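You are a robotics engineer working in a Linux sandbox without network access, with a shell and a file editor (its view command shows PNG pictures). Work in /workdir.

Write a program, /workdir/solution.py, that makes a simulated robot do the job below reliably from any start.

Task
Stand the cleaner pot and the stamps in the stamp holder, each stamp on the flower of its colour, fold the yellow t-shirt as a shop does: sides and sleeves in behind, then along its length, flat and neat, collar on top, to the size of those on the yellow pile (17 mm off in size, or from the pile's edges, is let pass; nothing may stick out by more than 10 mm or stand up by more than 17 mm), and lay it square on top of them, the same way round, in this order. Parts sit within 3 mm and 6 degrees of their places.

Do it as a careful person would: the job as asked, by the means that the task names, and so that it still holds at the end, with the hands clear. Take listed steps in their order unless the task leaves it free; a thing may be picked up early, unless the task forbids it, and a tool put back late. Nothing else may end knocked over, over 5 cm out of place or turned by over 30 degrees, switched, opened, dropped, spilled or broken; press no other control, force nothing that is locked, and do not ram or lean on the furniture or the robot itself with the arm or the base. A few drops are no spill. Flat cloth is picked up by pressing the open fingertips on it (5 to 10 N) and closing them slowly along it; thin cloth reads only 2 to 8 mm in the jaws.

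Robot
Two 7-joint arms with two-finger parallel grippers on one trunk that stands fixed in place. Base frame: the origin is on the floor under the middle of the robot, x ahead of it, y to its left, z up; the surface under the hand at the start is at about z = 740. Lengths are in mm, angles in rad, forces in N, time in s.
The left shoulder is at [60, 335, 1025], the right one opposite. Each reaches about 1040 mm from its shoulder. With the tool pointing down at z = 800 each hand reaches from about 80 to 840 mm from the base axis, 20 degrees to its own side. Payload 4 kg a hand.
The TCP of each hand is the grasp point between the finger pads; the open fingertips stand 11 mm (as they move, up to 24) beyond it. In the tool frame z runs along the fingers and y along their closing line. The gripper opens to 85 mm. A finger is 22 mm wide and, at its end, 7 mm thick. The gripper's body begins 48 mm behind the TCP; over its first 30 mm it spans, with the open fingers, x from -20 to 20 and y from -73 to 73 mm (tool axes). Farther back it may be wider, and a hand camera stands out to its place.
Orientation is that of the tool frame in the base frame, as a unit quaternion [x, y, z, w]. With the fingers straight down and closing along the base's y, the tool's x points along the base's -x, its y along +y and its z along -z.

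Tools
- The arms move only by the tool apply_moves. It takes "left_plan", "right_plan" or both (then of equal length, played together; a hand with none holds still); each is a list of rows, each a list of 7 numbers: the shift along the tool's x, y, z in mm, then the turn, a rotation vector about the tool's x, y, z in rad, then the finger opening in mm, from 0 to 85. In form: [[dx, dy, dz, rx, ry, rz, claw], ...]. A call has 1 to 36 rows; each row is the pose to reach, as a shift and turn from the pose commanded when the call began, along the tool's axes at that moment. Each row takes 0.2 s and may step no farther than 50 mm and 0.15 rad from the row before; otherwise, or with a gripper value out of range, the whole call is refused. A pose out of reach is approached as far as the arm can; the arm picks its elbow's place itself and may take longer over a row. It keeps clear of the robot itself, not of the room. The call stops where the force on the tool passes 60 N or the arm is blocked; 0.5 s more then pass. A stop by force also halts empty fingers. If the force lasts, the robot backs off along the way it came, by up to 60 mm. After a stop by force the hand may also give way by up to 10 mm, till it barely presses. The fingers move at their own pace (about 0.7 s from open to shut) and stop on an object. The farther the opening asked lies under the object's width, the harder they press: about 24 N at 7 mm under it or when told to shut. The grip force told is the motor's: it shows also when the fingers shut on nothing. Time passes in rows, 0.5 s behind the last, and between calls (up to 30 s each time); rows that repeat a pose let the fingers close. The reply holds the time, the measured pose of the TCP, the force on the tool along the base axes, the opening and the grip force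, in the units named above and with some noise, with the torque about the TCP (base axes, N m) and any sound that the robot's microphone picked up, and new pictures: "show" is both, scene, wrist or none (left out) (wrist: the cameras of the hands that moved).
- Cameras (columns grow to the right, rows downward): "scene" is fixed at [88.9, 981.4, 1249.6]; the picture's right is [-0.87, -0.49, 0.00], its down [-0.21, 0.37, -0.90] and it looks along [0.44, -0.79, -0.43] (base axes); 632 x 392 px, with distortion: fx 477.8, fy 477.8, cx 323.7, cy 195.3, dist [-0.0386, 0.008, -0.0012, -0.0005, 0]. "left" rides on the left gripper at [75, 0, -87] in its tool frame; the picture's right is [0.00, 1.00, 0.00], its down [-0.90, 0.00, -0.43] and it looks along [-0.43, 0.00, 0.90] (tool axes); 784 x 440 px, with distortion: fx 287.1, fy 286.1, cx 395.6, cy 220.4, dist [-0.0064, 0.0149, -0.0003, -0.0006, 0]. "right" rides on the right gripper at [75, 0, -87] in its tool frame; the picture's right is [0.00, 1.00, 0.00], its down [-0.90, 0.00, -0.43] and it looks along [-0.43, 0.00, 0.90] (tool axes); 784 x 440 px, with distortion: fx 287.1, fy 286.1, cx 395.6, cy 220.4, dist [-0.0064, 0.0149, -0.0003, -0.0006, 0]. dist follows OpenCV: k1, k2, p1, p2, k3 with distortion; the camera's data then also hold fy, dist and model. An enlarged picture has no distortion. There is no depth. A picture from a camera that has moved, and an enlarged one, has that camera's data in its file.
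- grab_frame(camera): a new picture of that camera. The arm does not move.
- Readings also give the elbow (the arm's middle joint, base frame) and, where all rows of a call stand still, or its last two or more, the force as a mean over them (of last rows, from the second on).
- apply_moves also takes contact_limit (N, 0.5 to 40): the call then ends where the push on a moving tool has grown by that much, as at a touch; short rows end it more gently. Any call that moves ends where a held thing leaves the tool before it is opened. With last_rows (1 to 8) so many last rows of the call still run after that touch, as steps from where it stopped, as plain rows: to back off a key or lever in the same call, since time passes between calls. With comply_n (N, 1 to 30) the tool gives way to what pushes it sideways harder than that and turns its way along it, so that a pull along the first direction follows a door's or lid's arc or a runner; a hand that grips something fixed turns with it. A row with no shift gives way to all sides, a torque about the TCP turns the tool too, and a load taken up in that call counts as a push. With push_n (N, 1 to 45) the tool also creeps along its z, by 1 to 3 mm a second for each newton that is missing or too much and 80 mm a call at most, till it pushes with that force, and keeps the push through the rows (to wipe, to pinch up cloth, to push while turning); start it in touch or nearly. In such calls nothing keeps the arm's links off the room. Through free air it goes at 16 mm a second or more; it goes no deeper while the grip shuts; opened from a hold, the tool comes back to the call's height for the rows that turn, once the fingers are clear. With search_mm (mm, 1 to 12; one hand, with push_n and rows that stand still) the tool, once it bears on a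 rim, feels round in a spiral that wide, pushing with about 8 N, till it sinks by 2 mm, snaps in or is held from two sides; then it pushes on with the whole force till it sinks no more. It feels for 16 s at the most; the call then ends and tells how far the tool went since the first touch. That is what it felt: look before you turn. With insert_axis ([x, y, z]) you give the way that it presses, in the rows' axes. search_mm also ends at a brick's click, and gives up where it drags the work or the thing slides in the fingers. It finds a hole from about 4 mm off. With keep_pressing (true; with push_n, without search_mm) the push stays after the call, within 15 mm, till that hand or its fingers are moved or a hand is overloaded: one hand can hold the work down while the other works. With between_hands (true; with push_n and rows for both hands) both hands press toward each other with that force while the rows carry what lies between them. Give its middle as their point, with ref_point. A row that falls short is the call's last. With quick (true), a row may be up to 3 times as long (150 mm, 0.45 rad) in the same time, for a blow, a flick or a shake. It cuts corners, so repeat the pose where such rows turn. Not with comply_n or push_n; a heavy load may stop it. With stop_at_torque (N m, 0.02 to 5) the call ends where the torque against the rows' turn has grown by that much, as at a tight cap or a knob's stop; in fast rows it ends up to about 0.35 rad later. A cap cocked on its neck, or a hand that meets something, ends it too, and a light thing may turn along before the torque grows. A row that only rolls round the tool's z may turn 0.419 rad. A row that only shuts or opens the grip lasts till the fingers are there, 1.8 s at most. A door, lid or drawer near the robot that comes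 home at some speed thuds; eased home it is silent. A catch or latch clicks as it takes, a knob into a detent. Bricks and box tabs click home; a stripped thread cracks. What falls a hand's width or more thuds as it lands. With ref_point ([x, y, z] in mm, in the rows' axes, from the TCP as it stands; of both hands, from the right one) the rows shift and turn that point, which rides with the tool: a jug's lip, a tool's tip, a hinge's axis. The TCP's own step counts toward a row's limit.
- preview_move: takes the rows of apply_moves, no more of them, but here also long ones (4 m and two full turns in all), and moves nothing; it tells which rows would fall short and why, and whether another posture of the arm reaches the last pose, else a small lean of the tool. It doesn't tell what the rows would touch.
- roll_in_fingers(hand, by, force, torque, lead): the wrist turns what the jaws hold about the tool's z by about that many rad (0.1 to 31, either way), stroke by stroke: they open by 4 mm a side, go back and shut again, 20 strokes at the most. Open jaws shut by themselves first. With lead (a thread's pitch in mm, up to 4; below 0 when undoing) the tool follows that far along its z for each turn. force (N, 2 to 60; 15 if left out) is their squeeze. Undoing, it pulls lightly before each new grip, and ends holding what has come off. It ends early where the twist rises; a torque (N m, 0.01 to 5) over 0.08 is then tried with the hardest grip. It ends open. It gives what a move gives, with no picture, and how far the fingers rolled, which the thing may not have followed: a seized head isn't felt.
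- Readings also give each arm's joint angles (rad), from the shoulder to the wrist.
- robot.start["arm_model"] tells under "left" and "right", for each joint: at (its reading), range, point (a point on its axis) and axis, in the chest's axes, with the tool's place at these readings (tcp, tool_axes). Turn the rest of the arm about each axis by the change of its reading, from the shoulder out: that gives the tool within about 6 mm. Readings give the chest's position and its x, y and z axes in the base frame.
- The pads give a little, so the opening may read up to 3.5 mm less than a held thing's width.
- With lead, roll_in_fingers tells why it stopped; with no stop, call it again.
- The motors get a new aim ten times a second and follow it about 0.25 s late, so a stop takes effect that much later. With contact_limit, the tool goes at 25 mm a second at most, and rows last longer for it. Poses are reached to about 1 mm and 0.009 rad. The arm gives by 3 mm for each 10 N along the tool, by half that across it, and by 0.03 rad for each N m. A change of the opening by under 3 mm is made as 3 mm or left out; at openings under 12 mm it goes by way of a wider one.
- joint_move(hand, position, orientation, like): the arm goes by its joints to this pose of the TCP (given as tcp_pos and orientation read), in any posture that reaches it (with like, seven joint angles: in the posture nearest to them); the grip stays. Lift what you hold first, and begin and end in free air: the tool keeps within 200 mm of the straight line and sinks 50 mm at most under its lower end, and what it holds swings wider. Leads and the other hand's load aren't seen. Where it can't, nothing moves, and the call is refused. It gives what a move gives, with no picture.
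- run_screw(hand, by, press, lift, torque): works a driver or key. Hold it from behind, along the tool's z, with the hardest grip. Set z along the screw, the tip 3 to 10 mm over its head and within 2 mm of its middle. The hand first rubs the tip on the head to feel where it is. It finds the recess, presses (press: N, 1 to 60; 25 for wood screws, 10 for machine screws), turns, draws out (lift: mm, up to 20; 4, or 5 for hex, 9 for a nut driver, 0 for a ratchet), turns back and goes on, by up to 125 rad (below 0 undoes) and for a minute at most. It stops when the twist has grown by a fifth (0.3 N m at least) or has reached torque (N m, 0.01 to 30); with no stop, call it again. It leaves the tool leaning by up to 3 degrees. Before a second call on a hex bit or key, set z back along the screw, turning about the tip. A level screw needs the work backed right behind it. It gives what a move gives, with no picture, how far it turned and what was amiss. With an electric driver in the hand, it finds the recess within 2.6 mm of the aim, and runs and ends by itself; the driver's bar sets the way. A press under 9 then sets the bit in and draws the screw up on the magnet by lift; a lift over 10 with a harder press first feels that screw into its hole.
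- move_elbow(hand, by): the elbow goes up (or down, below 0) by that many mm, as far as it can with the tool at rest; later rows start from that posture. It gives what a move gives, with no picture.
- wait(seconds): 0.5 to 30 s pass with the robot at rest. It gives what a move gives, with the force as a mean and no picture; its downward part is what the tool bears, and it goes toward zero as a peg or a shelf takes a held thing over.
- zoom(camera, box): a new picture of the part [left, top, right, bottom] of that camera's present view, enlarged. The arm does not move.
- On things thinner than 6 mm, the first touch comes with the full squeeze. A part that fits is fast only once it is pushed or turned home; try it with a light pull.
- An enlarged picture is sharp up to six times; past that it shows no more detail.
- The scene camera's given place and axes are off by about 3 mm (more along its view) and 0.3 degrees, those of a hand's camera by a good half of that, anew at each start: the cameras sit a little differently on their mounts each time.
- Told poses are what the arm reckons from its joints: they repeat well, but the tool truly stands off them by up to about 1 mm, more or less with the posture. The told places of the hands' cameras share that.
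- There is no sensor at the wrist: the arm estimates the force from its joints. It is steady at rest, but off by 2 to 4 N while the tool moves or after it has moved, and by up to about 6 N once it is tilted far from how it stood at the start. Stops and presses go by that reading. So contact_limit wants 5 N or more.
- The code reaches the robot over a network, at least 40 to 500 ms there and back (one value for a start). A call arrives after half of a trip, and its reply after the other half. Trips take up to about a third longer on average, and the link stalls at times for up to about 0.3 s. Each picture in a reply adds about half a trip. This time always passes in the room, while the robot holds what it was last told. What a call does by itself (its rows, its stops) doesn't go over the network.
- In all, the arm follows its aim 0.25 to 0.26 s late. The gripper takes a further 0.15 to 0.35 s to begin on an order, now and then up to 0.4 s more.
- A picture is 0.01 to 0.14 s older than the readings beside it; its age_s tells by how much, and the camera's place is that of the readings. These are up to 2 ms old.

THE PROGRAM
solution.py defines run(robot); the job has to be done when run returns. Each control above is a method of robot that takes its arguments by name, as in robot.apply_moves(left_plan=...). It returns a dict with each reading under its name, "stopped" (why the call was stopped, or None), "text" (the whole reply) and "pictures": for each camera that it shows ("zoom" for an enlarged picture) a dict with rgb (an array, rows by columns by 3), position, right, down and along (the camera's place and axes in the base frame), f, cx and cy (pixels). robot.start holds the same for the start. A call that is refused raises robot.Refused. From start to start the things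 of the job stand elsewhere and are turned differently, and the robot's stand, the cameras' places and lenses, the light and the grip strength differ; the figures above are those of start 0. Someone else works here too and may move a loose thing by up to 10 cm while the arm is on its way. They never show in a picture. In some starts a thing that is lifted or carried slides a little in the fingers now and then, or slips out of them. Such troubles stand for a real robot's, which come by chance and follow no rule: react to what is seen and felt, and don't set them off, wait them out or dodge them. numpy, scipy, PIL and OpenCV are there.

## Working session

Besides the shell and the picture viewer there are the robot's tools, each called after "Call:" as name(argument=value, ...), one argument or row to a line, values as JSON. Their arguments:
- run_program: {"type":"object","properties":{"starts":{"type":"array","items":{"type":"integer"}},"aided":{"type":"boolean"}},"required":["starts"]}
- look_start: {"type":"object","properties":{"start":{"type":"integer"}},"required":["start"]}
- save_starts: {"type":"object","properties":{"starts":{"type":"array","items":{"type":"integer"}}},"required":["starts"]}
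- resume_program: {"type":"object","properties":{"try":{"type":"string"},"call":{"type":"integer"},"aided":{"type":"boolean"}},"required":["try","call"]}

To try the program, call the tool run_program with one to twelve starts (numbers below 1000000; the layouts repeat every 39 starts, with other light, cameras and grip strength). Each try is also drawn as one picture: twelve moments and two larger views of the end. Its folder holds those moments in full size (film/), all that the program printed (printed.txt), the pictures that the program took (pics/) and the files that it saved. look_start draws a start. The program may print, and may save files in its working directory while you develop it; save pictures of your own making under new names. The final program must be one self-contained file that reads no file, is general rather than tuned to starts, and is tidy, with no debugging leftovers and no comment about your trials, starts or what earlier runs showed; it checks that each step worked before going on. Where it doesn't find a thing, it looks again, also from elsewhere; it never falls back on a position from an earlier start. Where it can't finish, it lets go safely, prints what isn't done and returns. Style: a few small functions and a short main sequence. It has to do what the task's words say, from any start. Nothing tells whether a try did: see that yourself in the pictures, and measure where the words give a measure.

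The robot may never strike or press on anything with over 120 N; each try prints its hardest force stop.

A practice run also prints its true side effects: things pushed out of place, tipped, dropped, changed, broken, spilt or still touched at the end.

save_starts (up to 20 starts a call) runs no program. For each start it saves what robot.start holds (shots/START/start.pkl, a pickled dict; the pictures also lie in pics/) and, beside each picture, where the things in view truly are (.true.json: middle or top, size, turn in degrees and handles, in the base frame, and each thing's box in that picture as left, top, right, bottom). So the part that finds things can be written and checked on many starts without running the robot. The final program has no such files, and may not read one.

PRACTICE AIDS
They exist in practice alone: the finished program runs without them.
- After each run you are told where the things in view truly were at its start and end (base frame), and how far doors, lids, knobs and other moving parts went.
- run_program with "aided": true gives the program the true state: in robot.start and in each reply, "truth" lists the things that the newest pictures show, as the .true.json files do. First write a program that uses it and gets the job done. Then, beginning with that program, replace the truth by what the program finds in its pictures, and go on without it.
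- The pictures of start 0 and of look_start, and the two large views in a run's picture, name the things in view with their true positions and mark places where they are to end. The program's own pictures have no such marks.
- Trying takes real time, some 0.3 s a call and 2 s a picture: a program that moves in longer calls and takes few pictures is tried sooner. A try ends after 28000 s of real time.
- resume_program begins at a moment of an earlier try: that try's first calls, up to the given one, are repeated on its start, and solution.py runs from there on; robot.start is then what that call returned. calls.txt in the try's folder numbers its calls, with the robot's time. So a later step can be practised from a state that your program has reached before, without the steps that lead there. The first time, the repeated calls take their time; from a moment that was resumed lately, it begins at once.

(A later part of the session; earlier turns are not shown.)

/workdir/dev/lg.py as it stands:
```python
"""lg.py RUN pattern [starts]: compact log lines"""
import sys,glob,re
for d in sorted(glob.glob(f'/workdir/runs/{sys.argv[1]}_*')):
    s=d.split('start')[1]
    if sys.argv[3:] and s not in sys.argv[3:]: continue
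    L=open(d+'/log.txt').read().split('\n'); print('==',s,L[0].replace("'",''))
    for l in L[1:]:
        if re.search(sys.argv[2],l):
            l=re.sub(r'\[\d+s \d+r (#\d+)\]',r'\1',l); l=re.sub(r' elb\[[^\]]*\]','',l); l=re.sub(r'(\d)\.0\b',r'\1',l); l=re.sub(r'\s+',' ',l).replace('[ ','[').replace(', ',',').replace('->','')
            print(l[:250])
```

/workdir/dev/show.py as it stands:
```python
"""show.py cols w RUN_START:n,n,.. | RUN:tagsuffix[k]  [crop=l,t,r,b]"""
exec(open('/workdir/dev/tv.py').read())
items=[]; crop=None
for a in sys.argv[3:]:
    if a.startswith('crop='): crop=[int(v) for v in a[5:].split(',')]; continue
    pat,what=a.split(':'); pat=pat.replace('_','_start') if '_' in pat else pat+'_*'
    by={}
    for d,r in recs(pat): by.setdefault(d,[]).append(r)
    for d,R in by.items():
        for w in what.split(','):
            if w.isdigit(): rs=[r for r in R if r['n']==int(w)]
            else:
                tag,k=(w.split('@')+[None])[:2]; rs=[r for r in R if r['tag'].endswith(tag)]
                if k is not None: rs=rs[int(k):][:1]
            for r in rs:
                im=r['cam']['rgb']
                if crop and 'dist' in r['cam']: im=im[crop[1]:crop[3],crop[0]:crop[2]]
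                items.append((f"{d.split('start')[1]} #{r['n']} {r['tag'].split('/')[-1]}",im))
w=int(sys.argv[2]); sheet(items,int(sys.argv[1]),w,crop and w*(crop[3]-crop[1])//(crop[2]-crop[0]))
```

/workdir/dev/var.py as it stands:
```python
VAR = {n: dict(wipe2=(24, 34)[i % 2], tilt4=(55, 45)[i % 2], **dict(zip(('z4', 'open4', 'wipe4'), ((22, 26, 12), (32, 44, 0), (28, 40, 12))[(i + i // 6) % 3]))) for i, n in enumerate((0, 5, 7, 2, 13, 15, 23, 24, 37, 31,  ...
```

View /workdir/viz/s.png

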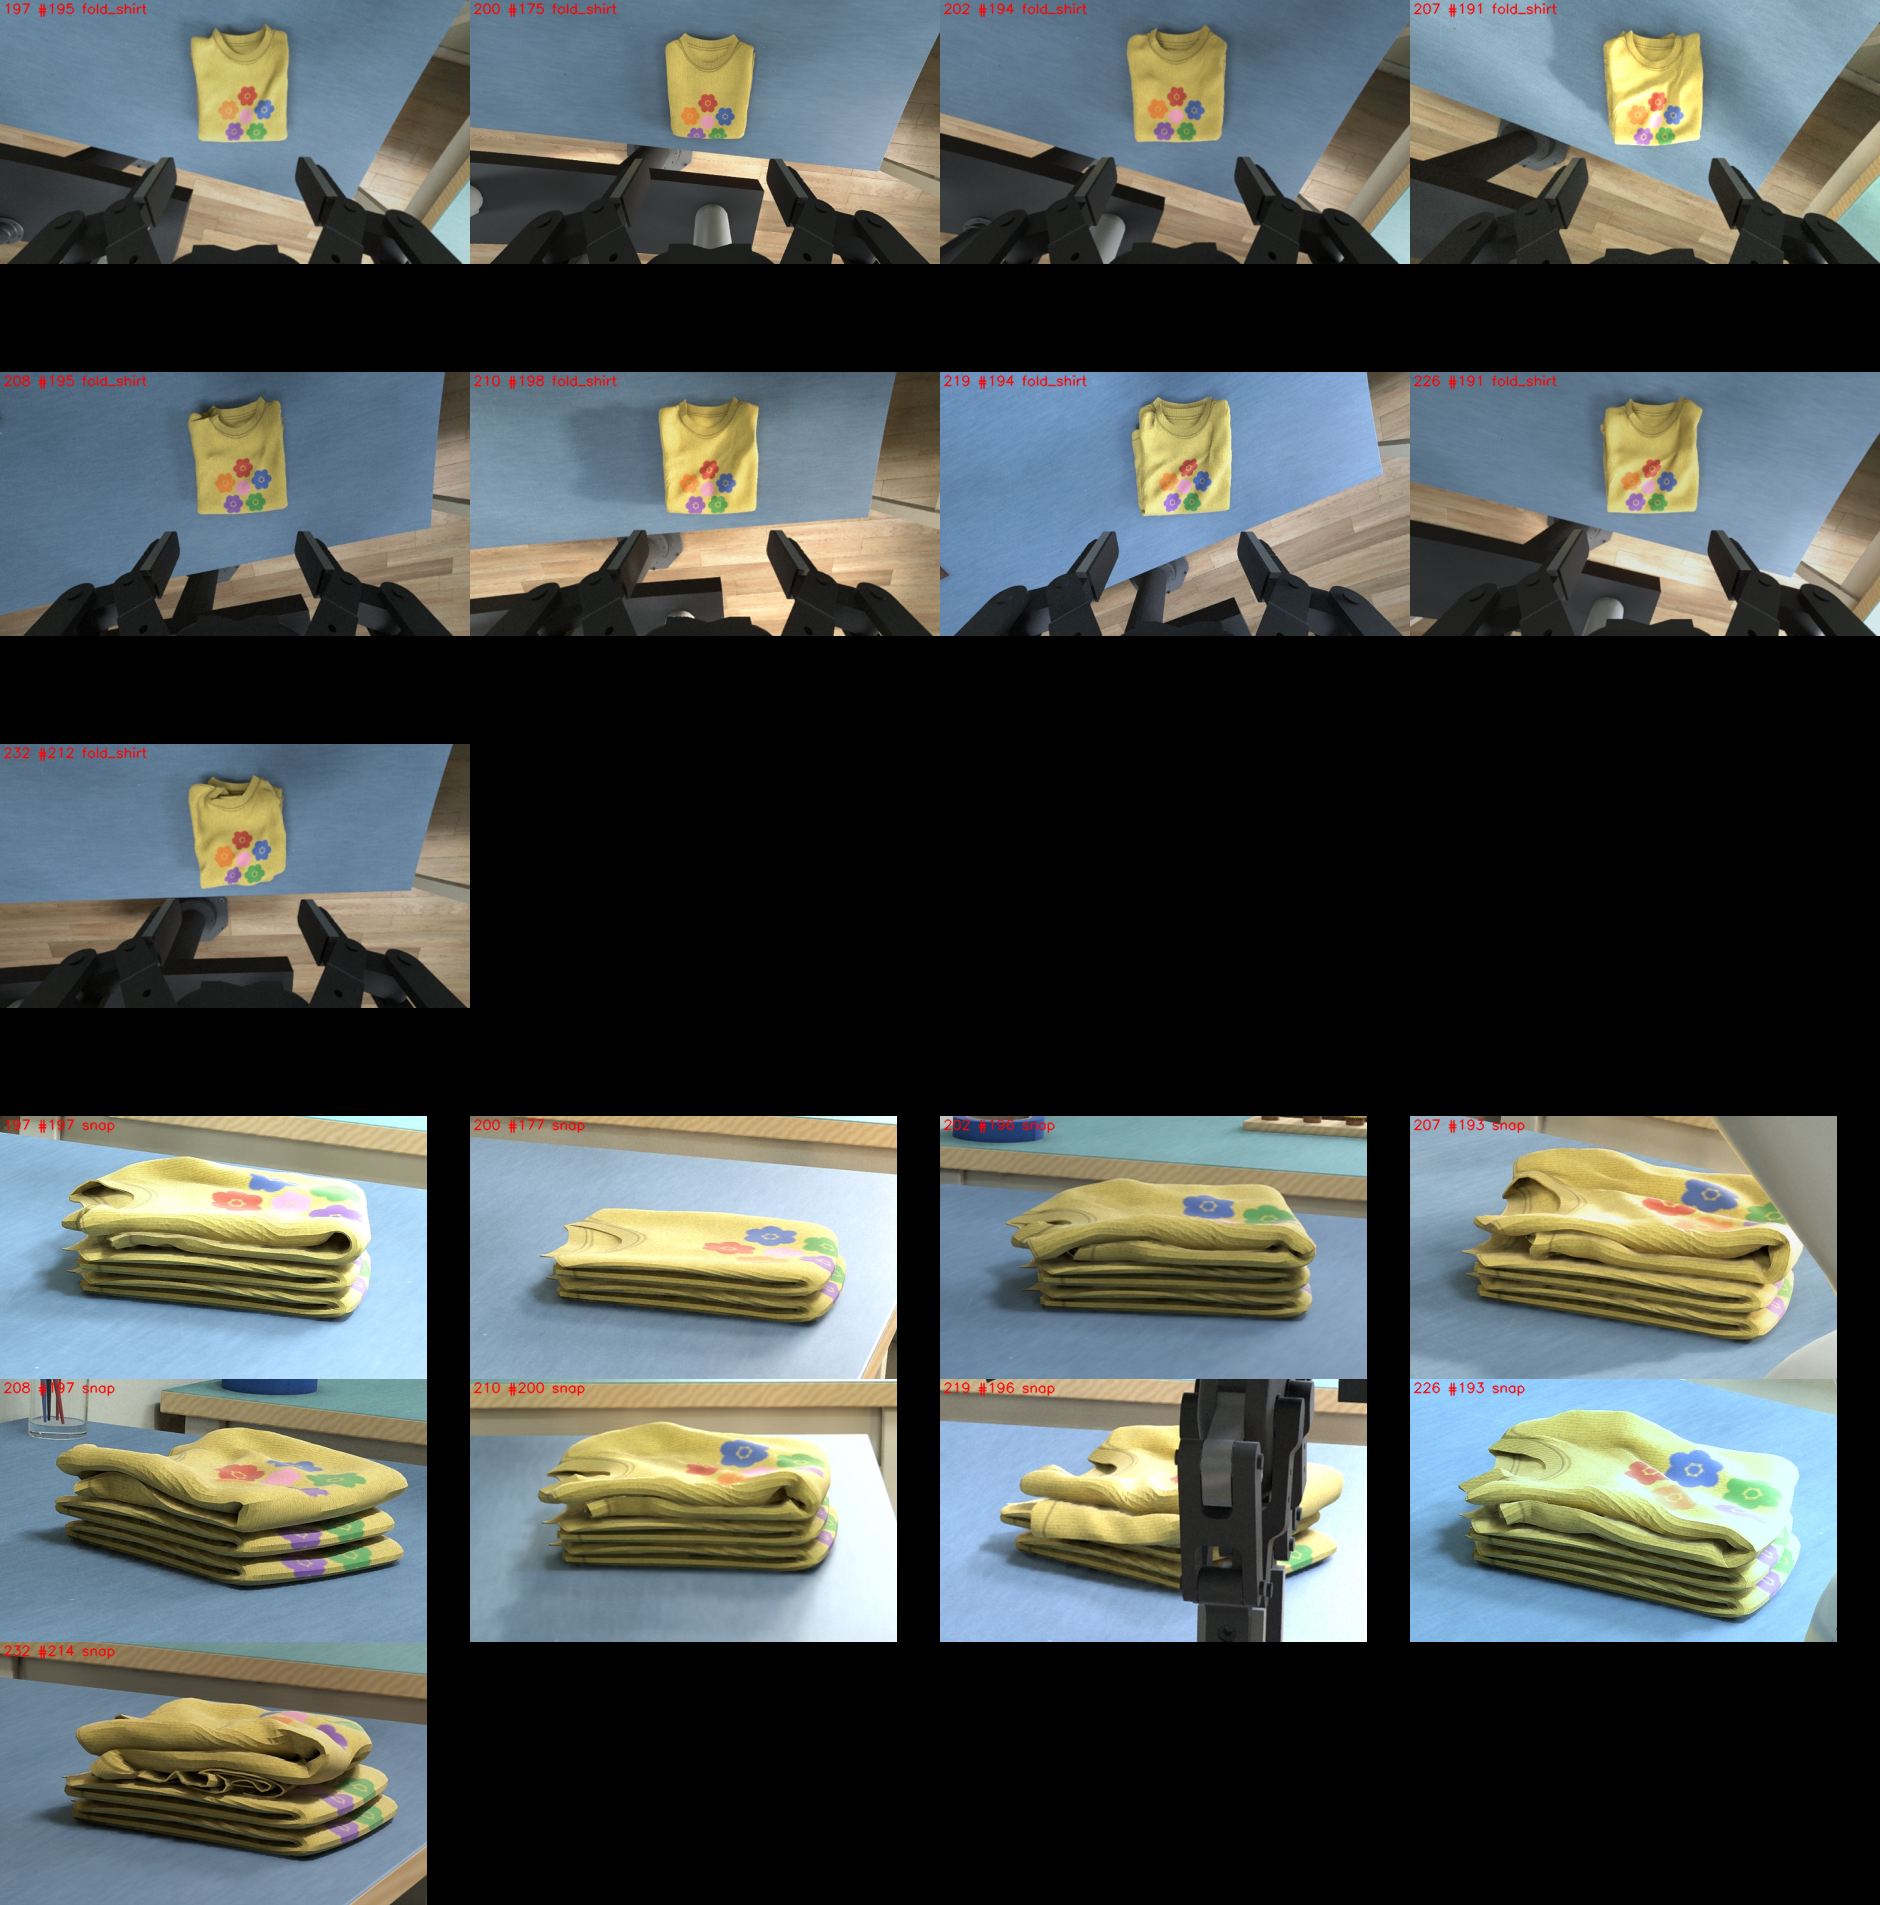

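```bash
cd /workdir && python3 dev/lg.py 019 'measure.*area (7|8)[0-9]{4} ' | sed 's/{wipe2: \([0-9]*\).*/\1/; s/measure *Cloth//; s/ends.*\[/[/' | cut -c1-170;  python3 dev/lg.py 019 'holds.*(64|40)\. ?\]|measure.*area (3|4)[0-9]{4} ' 200 232 197 202 207 208 210 219 226 | grep -v "90\. 40\|8[0-9]\.[0-9] 40" | sed 's/{wipe2: \([0-9]*\).*/\1/; s/measure *Cloth//' | cut -c1-190; python3 dev/show.py 4 470 019:measure@1 crop=170,30,610,270
```

```text
== 195 layout 0 24
#176  P(475.4,197.4,740,-90.3) area 77422 u -1..430 v 14:-86..83 107:-90..92 199:-93..93 292:-92..93 385:-92..91 [779]
#193  P(466,183,740,-90) area 77544 u -1..428 v 14:-90..82 106:-89..91 199:-92..94 291:-93..94 383:-93..89 [775]
#210  P(455,184.4,740,-88.5) area 75223 u 0..431 v 15:-88..83 108:-86..87 201:-87..90 293:-90..90 386:-92..89 [764]
== 197 layout 2 34
#173  P(465.7,156.9,740,-88.3) area 76942 u -0..432 v 15:-96..90 108:-89..90 201:-89..90 294:-88..90 387:-92..86 [764]
== 200 layout 5 34
#158  P(480.8,306.3,740,-94.5) area 79232 u -1..432 v 14:-97..95 107:-94..94 200:-93..93 294:-91..91 387:-93..90 [763]
== 202 layout 7 24
#173  P(478.1,200.8,740,-90.1) area 78470 u -1..430 v 14:-94..90 107:-91..92 199:-93..91 292:-91..92 385:-93..93 [764]
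== 207 layout 12 24
#167  P(517.4,103.8,740,-87.9) area 76491 u -0..434 v 15:-94..87 108:-89..90 202:-89..91 295:-88..91 389:-91..86 [782]
== 208 layout 13 24
#173  P(476.4,235.3,740,-89.9) area 78721 u -1..429 v 14:-93..92 107:-94..93 199:-94..92 292:-89..91 384:-90..90 [765]
== 210 layout 15 34
#176  P(471.5,189.5,740,-88) area 77951 u -1..431 v 14:-90..85 107:-89..91 200:-92..94 293:-92..93 386:-93..91 [768]
== 218 layout 23 24
#235  P(563.2,101,740,-87.2) area 73226 u -1..427 v 14:-93..85 106:-86..88 198:-85..89 290:-85..87 382:-86..83 [774]
#252  P(556.3,113.2,740,-88.8) area 74099 u -1..430 v 14:-84..80 107:-86..86 200:-87..89 292:-86..89 385:-89..87 [763]
#269  P(558.9,104.4,740,-88.7) area 73343 u -0..430 v 15:-84..77 107:-82..85 200:-85..90 293:-88..89 385:-93..89 [771]
#286  P(555.3,103.4,740,-88.5) area 72958 u 1..431 v 16:-84..75 108:-83..85 201:-83..89 294:-88..89 386:-95..88 [768]
== 219 layout 24 34
#170  P(515.1,153.2,740,-87.6) area 79096 u -2..430 v 13:-94..88 106:-93..94 199:-93..96 292:-92..94 385:-92..88 [768]
== 222 layout 27 34
#175  P(460.9,105.1,740,-87.3) area 75890 u -0..428 v 15:-87..79 107:-86..89 199:-91..92 291:-90..92 383:-93..89 [769]
#192  P(456.3,107.1,740,-88.4) area 74438 u -0..429 v 15:-86..75 107:-84..87 199:-88..90 291:-90..89 384:-92..89 [768]
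#209  P(447.1,104.5,740,-86.8) area 73103 u -1..430 v 14:-81..73 107:-81..82 200:-85..88 293:-87..90 385:-96..89 [768]
#226  P(443.4,99.8,740,-85.1) area 74204 u -2..430 v 13:-91..77 106:-84..87 199:-85..90 292:-87..88 385:-96..85 [764]
== 226 layout 31 34
#170  P(483.1,257.9,740,-90.3) area 81427 u -2..432 v 13:-98..93 107:-95..95 200:-94..94 293:-93..94 387:-96..93 [763]
== 232 layout 37 24
#173  P(522,271.5,740,-89.2) area 74584 u -0..427 v 15:-84..81 107:-87..89 198:-90..90 290:-90..90 382:-87..88 [781]
#190  P(523.9,274.3,740,-89.9) area 77287 u 0..427 v 15:-94..87 107:-89..92 199:-89..93 290:-90..91 382:-94..90 [773]
== 197 layout 2 34
#181  P(479.1,-19.6,740,95.1) area 34344 u -0..218 v 15:-93..95 54:-92..92 94:-93..92 133:-94..93 173:-93..95 ends -74:-2..218 0:70..205 74:2..205 [775]
#184 holds  True l aim[11.8 3.1 275.1 64. ] got[7.9 -1.7 1.7] w8.2 r aim[-12.4 3.9 275.1 64. ] got[-4.9 3.5 2.4] w7.3
== 200 layout 5 34
#161 holds  True r aim[0.3 4. 175.5 40. ] got[3.7 20. 0.1] w4.3 l aim[10.1 -1.1 150.5 40. ] got[10.1 14. 1.7] w4.1
#166  P(471,130.2,740,87.2) area 42157 u 0..232 v 15:-97..97 58:-95..94 101:-94..95 144:-96..97 187:-94..94 ends -74:6..231 0:0..222 74:2..215 [773]
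#169 holds  True l aim[6.4 7.7 267.2 64. ] got[10.9 -1.3 2.3] w9.7 r aim[3.7 13.8 267.2 64. ] got[-7.9 8.2 6.3] w7.3
== 202 layout 7 24
#176 holds  True r aim[0. 4. 179.9 40. ] got[1.4 19.6 0.5] w5.9 l aim[9.9 -0.2 154.9 40. ] got[9.9 14.1 1.1] w4.1
#181  P(479.3,24.1,740,90.6) area 35817 u 0..222 v 15:-92..94 56:-93..93 96:-94..92 137:-93..94 177:-94..94 ends -74:-0..215 0:69..216 74:1..211 [773]
#184 holds  True l aim[11.9 8.1 270.6 64. ] got[8.2 -1.7 1.4] w7.8 r aim[-12.1 10.9 270.6 64. ] got[-7.3 3.6 4.4] w9.2
== 207 layout 12 24
#175  P(531.5,-74.5,740,94.9) area 34600 u -0..210 v 15:-91..95 52:-93..92 90:-93..92 128:-92..92 165:-93..94 ends -74:7..208 0:33..202 74:-2..207 [778]
#178 holds  True l aim[12. 1. 274.9 64. ] got[9.5 -2. 1.6] w7 r aim[-12.6 6.9 274.9 64. ] got[-6.2 2.8 2.4] w8.2
== 208 layout 13 24
#181  P(492.4,66.9,740,94.6) area 36299 u 0..225 v 15:-96..98 57:-95..95 98:-95..94 139:-93..94 180:-93..95 ends -74:1..226 0:68..214 74:1..207 [774]
#184 holds  True l aim[11.3 8.9 274.6 64. ] got[9.9 -1.5 3.5] w8.5 r aim[-7.1 13.5 274.6 64. ] got[-9.1 6.6 4.5] w7.6
== 210 layout 15 34
#179 holds  True r aim[-0.1 4. 182. 40. ] got[1.3 18.9 0.1] w4.1 l aim[9.8 0.2 157. 40. ] got[10.9 15.1 1.6] w3.1
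#184  P(483,13.2,740,94.2) area 36363 u 0..218 v 15:-97..97 55:-95..95 94:-95..94 133:-93..95 173:-95..94 ends -74:1..213 0:34..212 74:7..211 [776]
#187 holds  True l aim[11.6 5.9 274.2 64. ] got[7. -1.5 1.5] w8.2 r aim[-12.8 10.1 274.2 64. ] got[-5.6 2.9 2.7] w8.2
== 219 layout 24 34
#178  P(529.8,-26.4,740,94.8) area 36690 u 0..221 v 15:-98..99 56:-94..96 96:-96..95 136:-95..95 176:-94..95 ends -74:1..218 0:38..215 74:5..212 [778]
#181 holds  True l aim[12. 1. 274.8 64. ] got[8.9 -1.4 1.3] w11.5 r aim[-10.1 13.2 274.8 64. ] got[-4.5 4.2 3.8] w9.7
== 226 layout 31 34
#173 holds  True r aim[0. 4. 179.7 40. ] got[1.3 19.4 0.6] w4 l aim[9.9 -0.2 154.7 40. ] got[10.7 14.5 1.6] w3.6
#178  P(494.5,82.6,740,94.3) area 36816 u 0..217 v 15:-96..98 54:-96..96 94:-97..96 133:-97..96 172:-99..98 ends -74:-1..212 0:38..211 74:3..209 [771]
#181 holds  True l aim[11.1 11.9 274.3 64. ] got[7.2 -0.7 2.1] w8.5 r aim[-0.8 11. 274.3 64. ] got[-5.4 5.1 6.1] w7.5
== 232 layout 37 24
#176 holds  True l aim[0. 0. 90.2 40. ] got[18.8 0.8 3.9] w5.2 r aim[0. 0. 90.2 40. ] got[20.7 0.6 2.4] w4.8
#198  P(541.9,110,740,99.7) area 35475 u 0..220 v 15:-95..95 55:-93..91 95:-93..92 135:-94..95 175:-92..94 ends -74:2..218 0:68..208 74:-0..203 [781]
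#201 holds  True l aim[11. 6.9 279.7 64. ] got[9.2 0.4 1.6] w8 r aim[-0.4 20.2 279.7 64. ] got[-5.9 2.6 7.3] w7.6
```

View /workdir/viz/s.png

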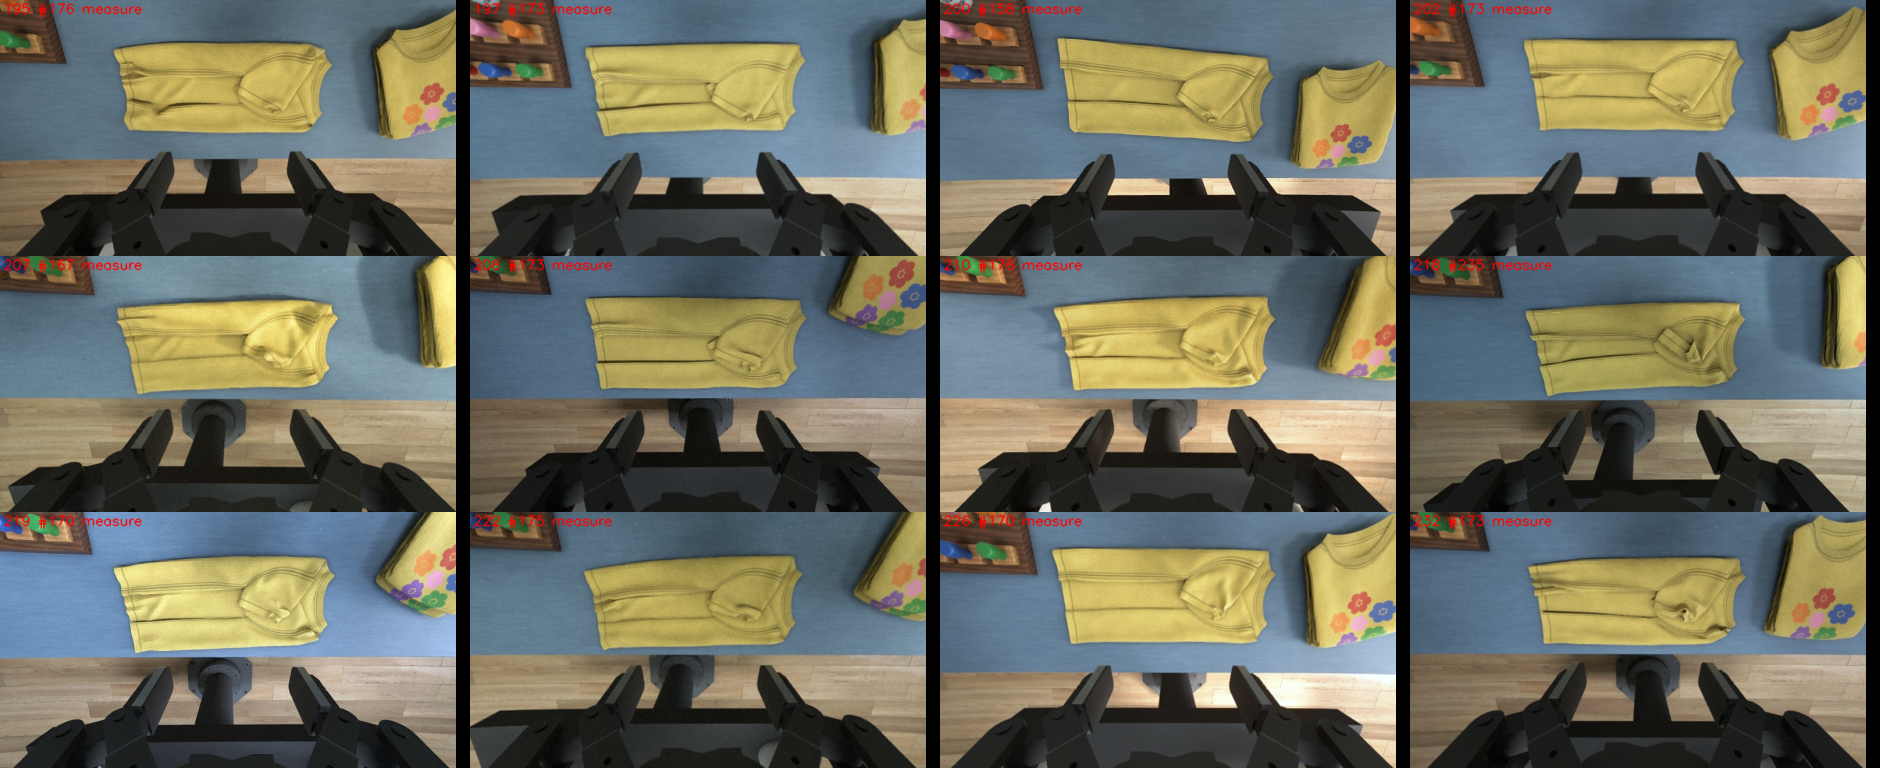

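```bash
cd /workdir && cat dev/lib.py && cat dev/build.sh
```

```text
import cv2
import numpy as np
from scipy.optimize import least_squares, linear_sum_assignment
from scipy.spatial.transform import Rotation

HANDS = ("left", "right")
Z = np.array([0.0, 0.0, 1.0])
DOWN = Rotation.from_quat([0, 1, 0, 0])
FINGER, WRIST = 24.0, 309.0
UPPER_ARM, FOREARM = 420.8, 314.3
EYE, SIGHT = np.array([75.0, 0.0, -111.0]), np.array([-0.2, 0.0, 0.98])
TILTS = sorted(np.arange(-60, 66, 1.0), key=lambda t: abs(t - 0.1))
TABLE, CLEAR = 740.0, 850.0


class Undone(Exception):
    pass


def heading(angle):
    return np.array([np.cos(np.radians(angle)), np.sin(np.radians(angle)), 0.0])


def bearing(v):
    return np.degrees(np.arctan2(v[1], v[0]))


def wrap(angle, period=360):
    return (angle + period / 2) % period - period / 2


def ease(t):
    t = np.clip(t, 0, 1)
    return t * t * (3 - 2 * t)


def steps(n):
    return np.arange(1, n + 1) / n


def pose(tip, yaw, claw, tilt=(0, 0)):
    """Fingertip place, tilt (the way the fingers point off the vertical, degrees), yaw (0: camera at -x) and opening."""
    return np.r_[tip, tilt[0], tilt[1], yaw, claw].astype(float)


def raised(p, by=0.0, claw=None):
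    return np.r_[p[:3] + by * Z, p[3:6], p[6] if claw is None else claw]


def moved(p, by):
    return np.r_[p[:3] + by, p[3:]]


def backed(p, by, claw=None):
    return np.r_[p[:3] - by * axis_of(p), p[3:6], p[6] if claw is None else claw]


def turn_of(p):
    return Rotation.from_rotvec(np.radians([p[4], -p[3], 0])) * Rotation.from_euler("z", p[5], degrees=True) * DOWN


def axis_of(p):
    angle = np.radians(np.hypot(p[3], p[4]))
    return np.r_[np.radians(p[3:5]) * np.sinc(angle / np.pi), -np.cos(angle)]


def tcp_of(p):
    return p[:3] - FINGER * axis_of(p)


class Arm:
    def __init__(self, start, hand):
        m = start["arm_model"][hand]
        self.hand, self.side = hand, 1 if hand == "left" else -1
        self.at, self.limit = np.array(m["at"]), np.array(m["range"])
        self.point, self.axis = np.array(m["point"]) + start["chest position"], np.array(m["axis"])
        self.tcp, self.axes = np.array(m["tcp"]) + start["chest position"], np.array(m["tool_axes"]).T
        self.shoulder = self.point[1]
        self.parked = pose((420, 560 * self.side, 1000), 180, 85)

    def forward(self, q):
        turns = Rotation.from_rotvec(self.axis * (q - self.at)[:, None]).as_matrix()
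        r, t, joints = np.eye(3), np.zeros(3), []
        for turn, p in zip(turns, self.point):
            joints.append(r @ p + t)
            t = t + r @ (p - turn @ p)
            r = r @ turn
        return r @ self.tcp + t, r @ self.axes, np.array(joints)

    def wrist(self, p):
        return p[:3] - (WRIST + FINGER) * axis_of(p)

    def middle_yaw(self, p):
        return bearing(self.wrist(p) - self.shoulder) + 180

    def posture(self, p, swivel=15.0):
        """Joint angles for a pose, with the elbow up and a little outward."""
        want = turn_of(p).as_matrix()
        along = self.wrist(p) - self.shoulder
        out = heading(bearing(along) + 90 * self.side)
        up = np.cross(along / np.linalg.norm(along), out) * self.side
        normal = out * np.cos(np.radians(swivel)) - up * np.sin(np.radians(swivel))

        def miss(q):
            tcp, axes, joints = self.forward(q)
            return np.r_[tcp - tcp_of(p), 200 * (axes - want).ravel(), 0.03 * (joints[3] - joints[1]) @ normal]
        low, high = self.limit[:, 0] + 0.06, self.limit[:, 1] - 0.06
        low[3] = 0.25
        roll = -self.side * np.radians(wrap(p[5] - self.middle_yaw(p)))
        seed = np.clip([-np.radians(bearing(along)) * self.side, 0.7, 0, 1.2, 0, 1.2, roll], low + 0.01, high - 0.01)
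        return least_squares(miss, seed, bounds=(low, high), max_nfev=40).x

    def strain(self, p):
        """How far a pose lies outside the arm's comfortable range; not above 0 within it."""
        along, axis = self.wrist(p) - self.shoulder, axis_of(p)
        d, out = np.linalg.norm(along), heading(bearing(along))
        slope = np.arccos(np.clip((d * d + FOREARM ** 2 - UPPER_ARM ** 2) / (2 * d * FOREARM), -1, 1)) - np.arcsin(along[2] / d)
        bend = np.arccos(np.clip((out * np.cos(slope) - Z * np.sin(slope)) @ axis, -1, 1))
        pitch = np.arctan2(-axis[2], axis @ out) - slope
        return max(d - 715, 275 - d, 300 * (bend - 1.9), 300 * (0.2 - pitch))

    def easiest(self, poses):
        """The first pose that the arm reaches well, else the one that strains it least."""
        tried = []
        for p in poses:
            tried.append((self.strain(p), p))
            if tried[-1][0] <= 0:
                break
        return min(tried, key=lambda t: t[0])[1]

    def eased(self, p, way=None):
        """The pose with the least extra tilt (along way, else along the arm) that the arm reaches well."""
        way = heading(bearing(p[:3] - self.shoulder)) if way is None else way
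        return self.easiest(p + np.r_[0, 0, 0, tilt * way[:2], 0, 0] for tilt in TILTS)

    def viewpoint(self, centre, distance, yaw=180):
        """A pose that has a point in the upper half of the picture, clear of the fingers, seen as steeply as the arm allows."""
        way = heading(bearing(centre - self.shoulder))
        turns = (pose((0, 0, 0), yaw, 85, tilt * way - 11 * heading(yaw)) for tilt in TILTS)
        return self.easiest(np.r_[centre - turn_of(p).apply(EYE + distance * SIGHT), p[3:]] for p in turns)


class Rig:
    def __init__(self, robot):
        self.robot, self.read = robot, dict(robot.start)
        self.arms = {h: Arm(robot.start, h) for h in HANDS}
        self.mounts = {h: self.mount(h, robot.start["pictures"][h]) for h in HANDS}
        self.gains, self.nearer = {}, dict.fromkeys(HANDS, 0.0)
        self.claw = {h: float(np.clip(self.read[h + "_width"], 0, 85)) for h in HANDS}

    def take(self, reply):
        self.read.update(reply)
        return reply

    def width(self, hand):
        return self.read[hand + "_width"]

    def in_tool(self, hand, way):
        return Rotation.from_quat(self.read[hand + "_orientation"]).inv().apply(way)

    def mount(self, hand, cam):
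        axes = {k: self.in_tool(hand, cam[k]) for k in ("right", "down", "along")}
        return dict(cam, position=self.in_tool(hand, np.subtract(cam["position"], self.read[hand + "_tcp_pos"])), **axes)

    def at(self, hand):
        turn = Rotation.from_quat(self.read[hand + "_orientation"])
        z, arm = turn.apply(Z), self.arms[hand]
        tilt = heading(bearing(z)) * np.degrees(np.arccos(np.clip(-z[2], -1, 1)))
        x = (Rotation.from_rotvec(np.radians([-tilt[1], tilt[0], 0])) * turn).apply([-1, 0, 0])
        p = pose(self.read[hand + "_tcp_pos"] + FINGER * z, bearing(x), self.claw[hand], tilt)
        near = arm.middle_yaw(p) - arm.side * np.degrees(self.read[hand + "_joint angles"][6])
        p[5] = near + wrap(p[5] - near)
        return p

    def rows(self, hand, poses):
        back = Rotation.from_quat(self.read[hand + "_orientation"]).inv()
        return [np.r_[back.apply(tcp_of(p) - self.read[hand + "_tcp_pos"]), (back * turn_of(p)).as_rotvec(), p[6]].tolist() for p in poses]

    def play(self, **call):
        try:
            reply = self.take(self.robot.apply_moves(**call))
        except self.robot.Refused:
            self.take(self.robot.wait(seconds=0.5))
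            return False
        return not reply["stopped"] and "out of reach" not in reply["text"]

    def go(self, ways, step=46.0, **options):
        """Takes the hands through their lists of poses, together. False if they were stopped or fell short."""
        ways = {h: np.atleast_2d(w) for h, w in ways.items()}
        tracks = {h: [self.at(h)] for h in ways}
        for i in range(max(map(len, ways.values()))):
            legs = {h: (tracks[h][-1], w[min(i, len(w) - 1)]) for h, w in ways.items()}
            n = max(max(np.linalg.norm(tcp_of(b) - tcp_of(a)) / step, np.linalg.norm((b - a)[3:6]) / 7.5) for a, b in legs.values())
            for h, (a, b) in legs.items():
                tracks[h] += [np.r_[(a + (b - a) * t)[:6], b[6]] for t in steps(max(1, int(np.ceil(n))))]
        for i in range(1, len(next(iter(tracks.values()))), 36):
            self.claw.update({h: t[i:i + 36][-1][6] for h, t in tracks.items()})
            if not self.play(**{h + "_plan": self.rows(h, t[i:i + 36]) for h, t in tracks.items()}, **options):
                return False
        return True

    def jump(self, hand, p):
        try:
            self.take(self.robot.joint_move(hand=hand, position=tcp_of(p).tolist(), orientation=turn_of(p).as_quat().tolist(),
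                                            like=self.arms[hand].posture(p).tolist()))
        except self.robot.Refused:
            pass
        return self.go({hand: p})

    def over(self, hand, p):
        return self.arms[hand].eased(raised(p, max(CLEAR - p[2], 0)))

    def travel(self, **goals):
        """Takes hands to their poses above the things on the table; a hand without a goal gets out of the way first."""
        in_way = any(h not in goals and np.abs(self.at(h) - a.parked)[:6].max() > 20 for h, a in self.arms.items())
        for group in ({h: raised(a.parked, claw=self.claw[h]) for h, a in self.arms.items() if in_way}, goals):
            ways = {h: [raised(self.over(h, self.at(h)), claw=p[6]), self.over(h, p), p] for h, p in group.items()}
            if ways and not self.go(ways):
                self.go({h: self.arms[h].eased(raised(self.at(h), 50)) for h in group})
                if not all(self.jump(h, self.over(h, p)) and self.go({h: p}) for h, p in group.items()):
                    raise Undone("an arm cannot get to its place")

    def look(self, hand, centre=None, radius=None):
        """A picture from a hand's camera; with a centre and a radius, of that part alone."""
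        if centre is None:
            cam = self.robot.grab_frame(camera=hand)["pictures"][hand]
            self.gains.setdefault(hand, white_balance(cam["rgb"]))
        else:
            mount, point = self.mounts[hand], self.in_tool(hand, centre - self.read[hand + "_tcp_pos"])
            size = np.array(mount["rgb"].shape[1::-1])
            middle, half = np.clip(project(mount, point), 20, size - 20), radius * mount["f"] / np.linalg.norm(point - mount["position"])
            corners = np.clip([middle - half, middle + half], 0, size)
            cam = self.robot.zoom(camera=hand, box=corners.astype(int).ravel().tolist())["pictures"]["zoom"]
        return dict(cam, position=cam["position"] + self.nearer[hand] * np.array(cam["along"]), gain=exposed(cam["rgb"], self.gains[hand]), claw=self.claw[hand])

    def view(self, hand, centre, distance, yaw=180):
        self.travel(**{hand: self.arms[hand].viewpoint(np.asarray(centre, float), distance, yaw)})
        return self.look(hand)

    def search(self, hands, spot, what, first=(630, 335, 580)):
        """Looks over the table from one place after another until spot finds something in a picture."""
        for x, y, distance in (first, (760, 335, 540), (440, 335, 520), (600, 40, 600), (440, 40, 520), (460, 560, 420), (620, 260, 400)):
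            for hand in hands:
                found = spot(self.view(hand, (x, y * self.arms[hand].side, TABLE), distance))
                if found is not None:
                    return found
        raise Undone(f"the {what} is nowhere to be seen")


def project(cam, pts):
    d = np.asarray(pts, float) - cam["position"]
    z = np.maximum(d @ cam["along"], 1e-3)
    x, y = d @ cam["right"] / z, d @ cam["down"] / z
    k1, k2, p1, p2, k3 = cam.get("dist", np.zeros(5))
    r2 = np.minimum(x * x + y * y, 4.0)
    s = 1 + r2 * (k1 + r2 * (k2 + r2 * k3))
    return np.stack([cam["cx"] + cam["f"] * (x * s + 2 * p1 * x * y + p2 * (r2 + 2 * x * x)),
                     cam["cy"] + cam.get("fy", cam["f"]) * (y * s + p1 * (r2 + 2 * y * y) + 2 * p2 * x * y)], -1)
#!/bin/sh
cd /workdir/dev
if [ "$1" = final ]; then cat lib.py vis.py task1.py task2.py > ../solution.py; else cat lib.py vis.py task1.py task2.py wrap.py var.py $1 > ../solution.py; fi
python3 -m pyflakes ../solution.py 2>/dev/null; python3 -m py_compile ../solution.py
```

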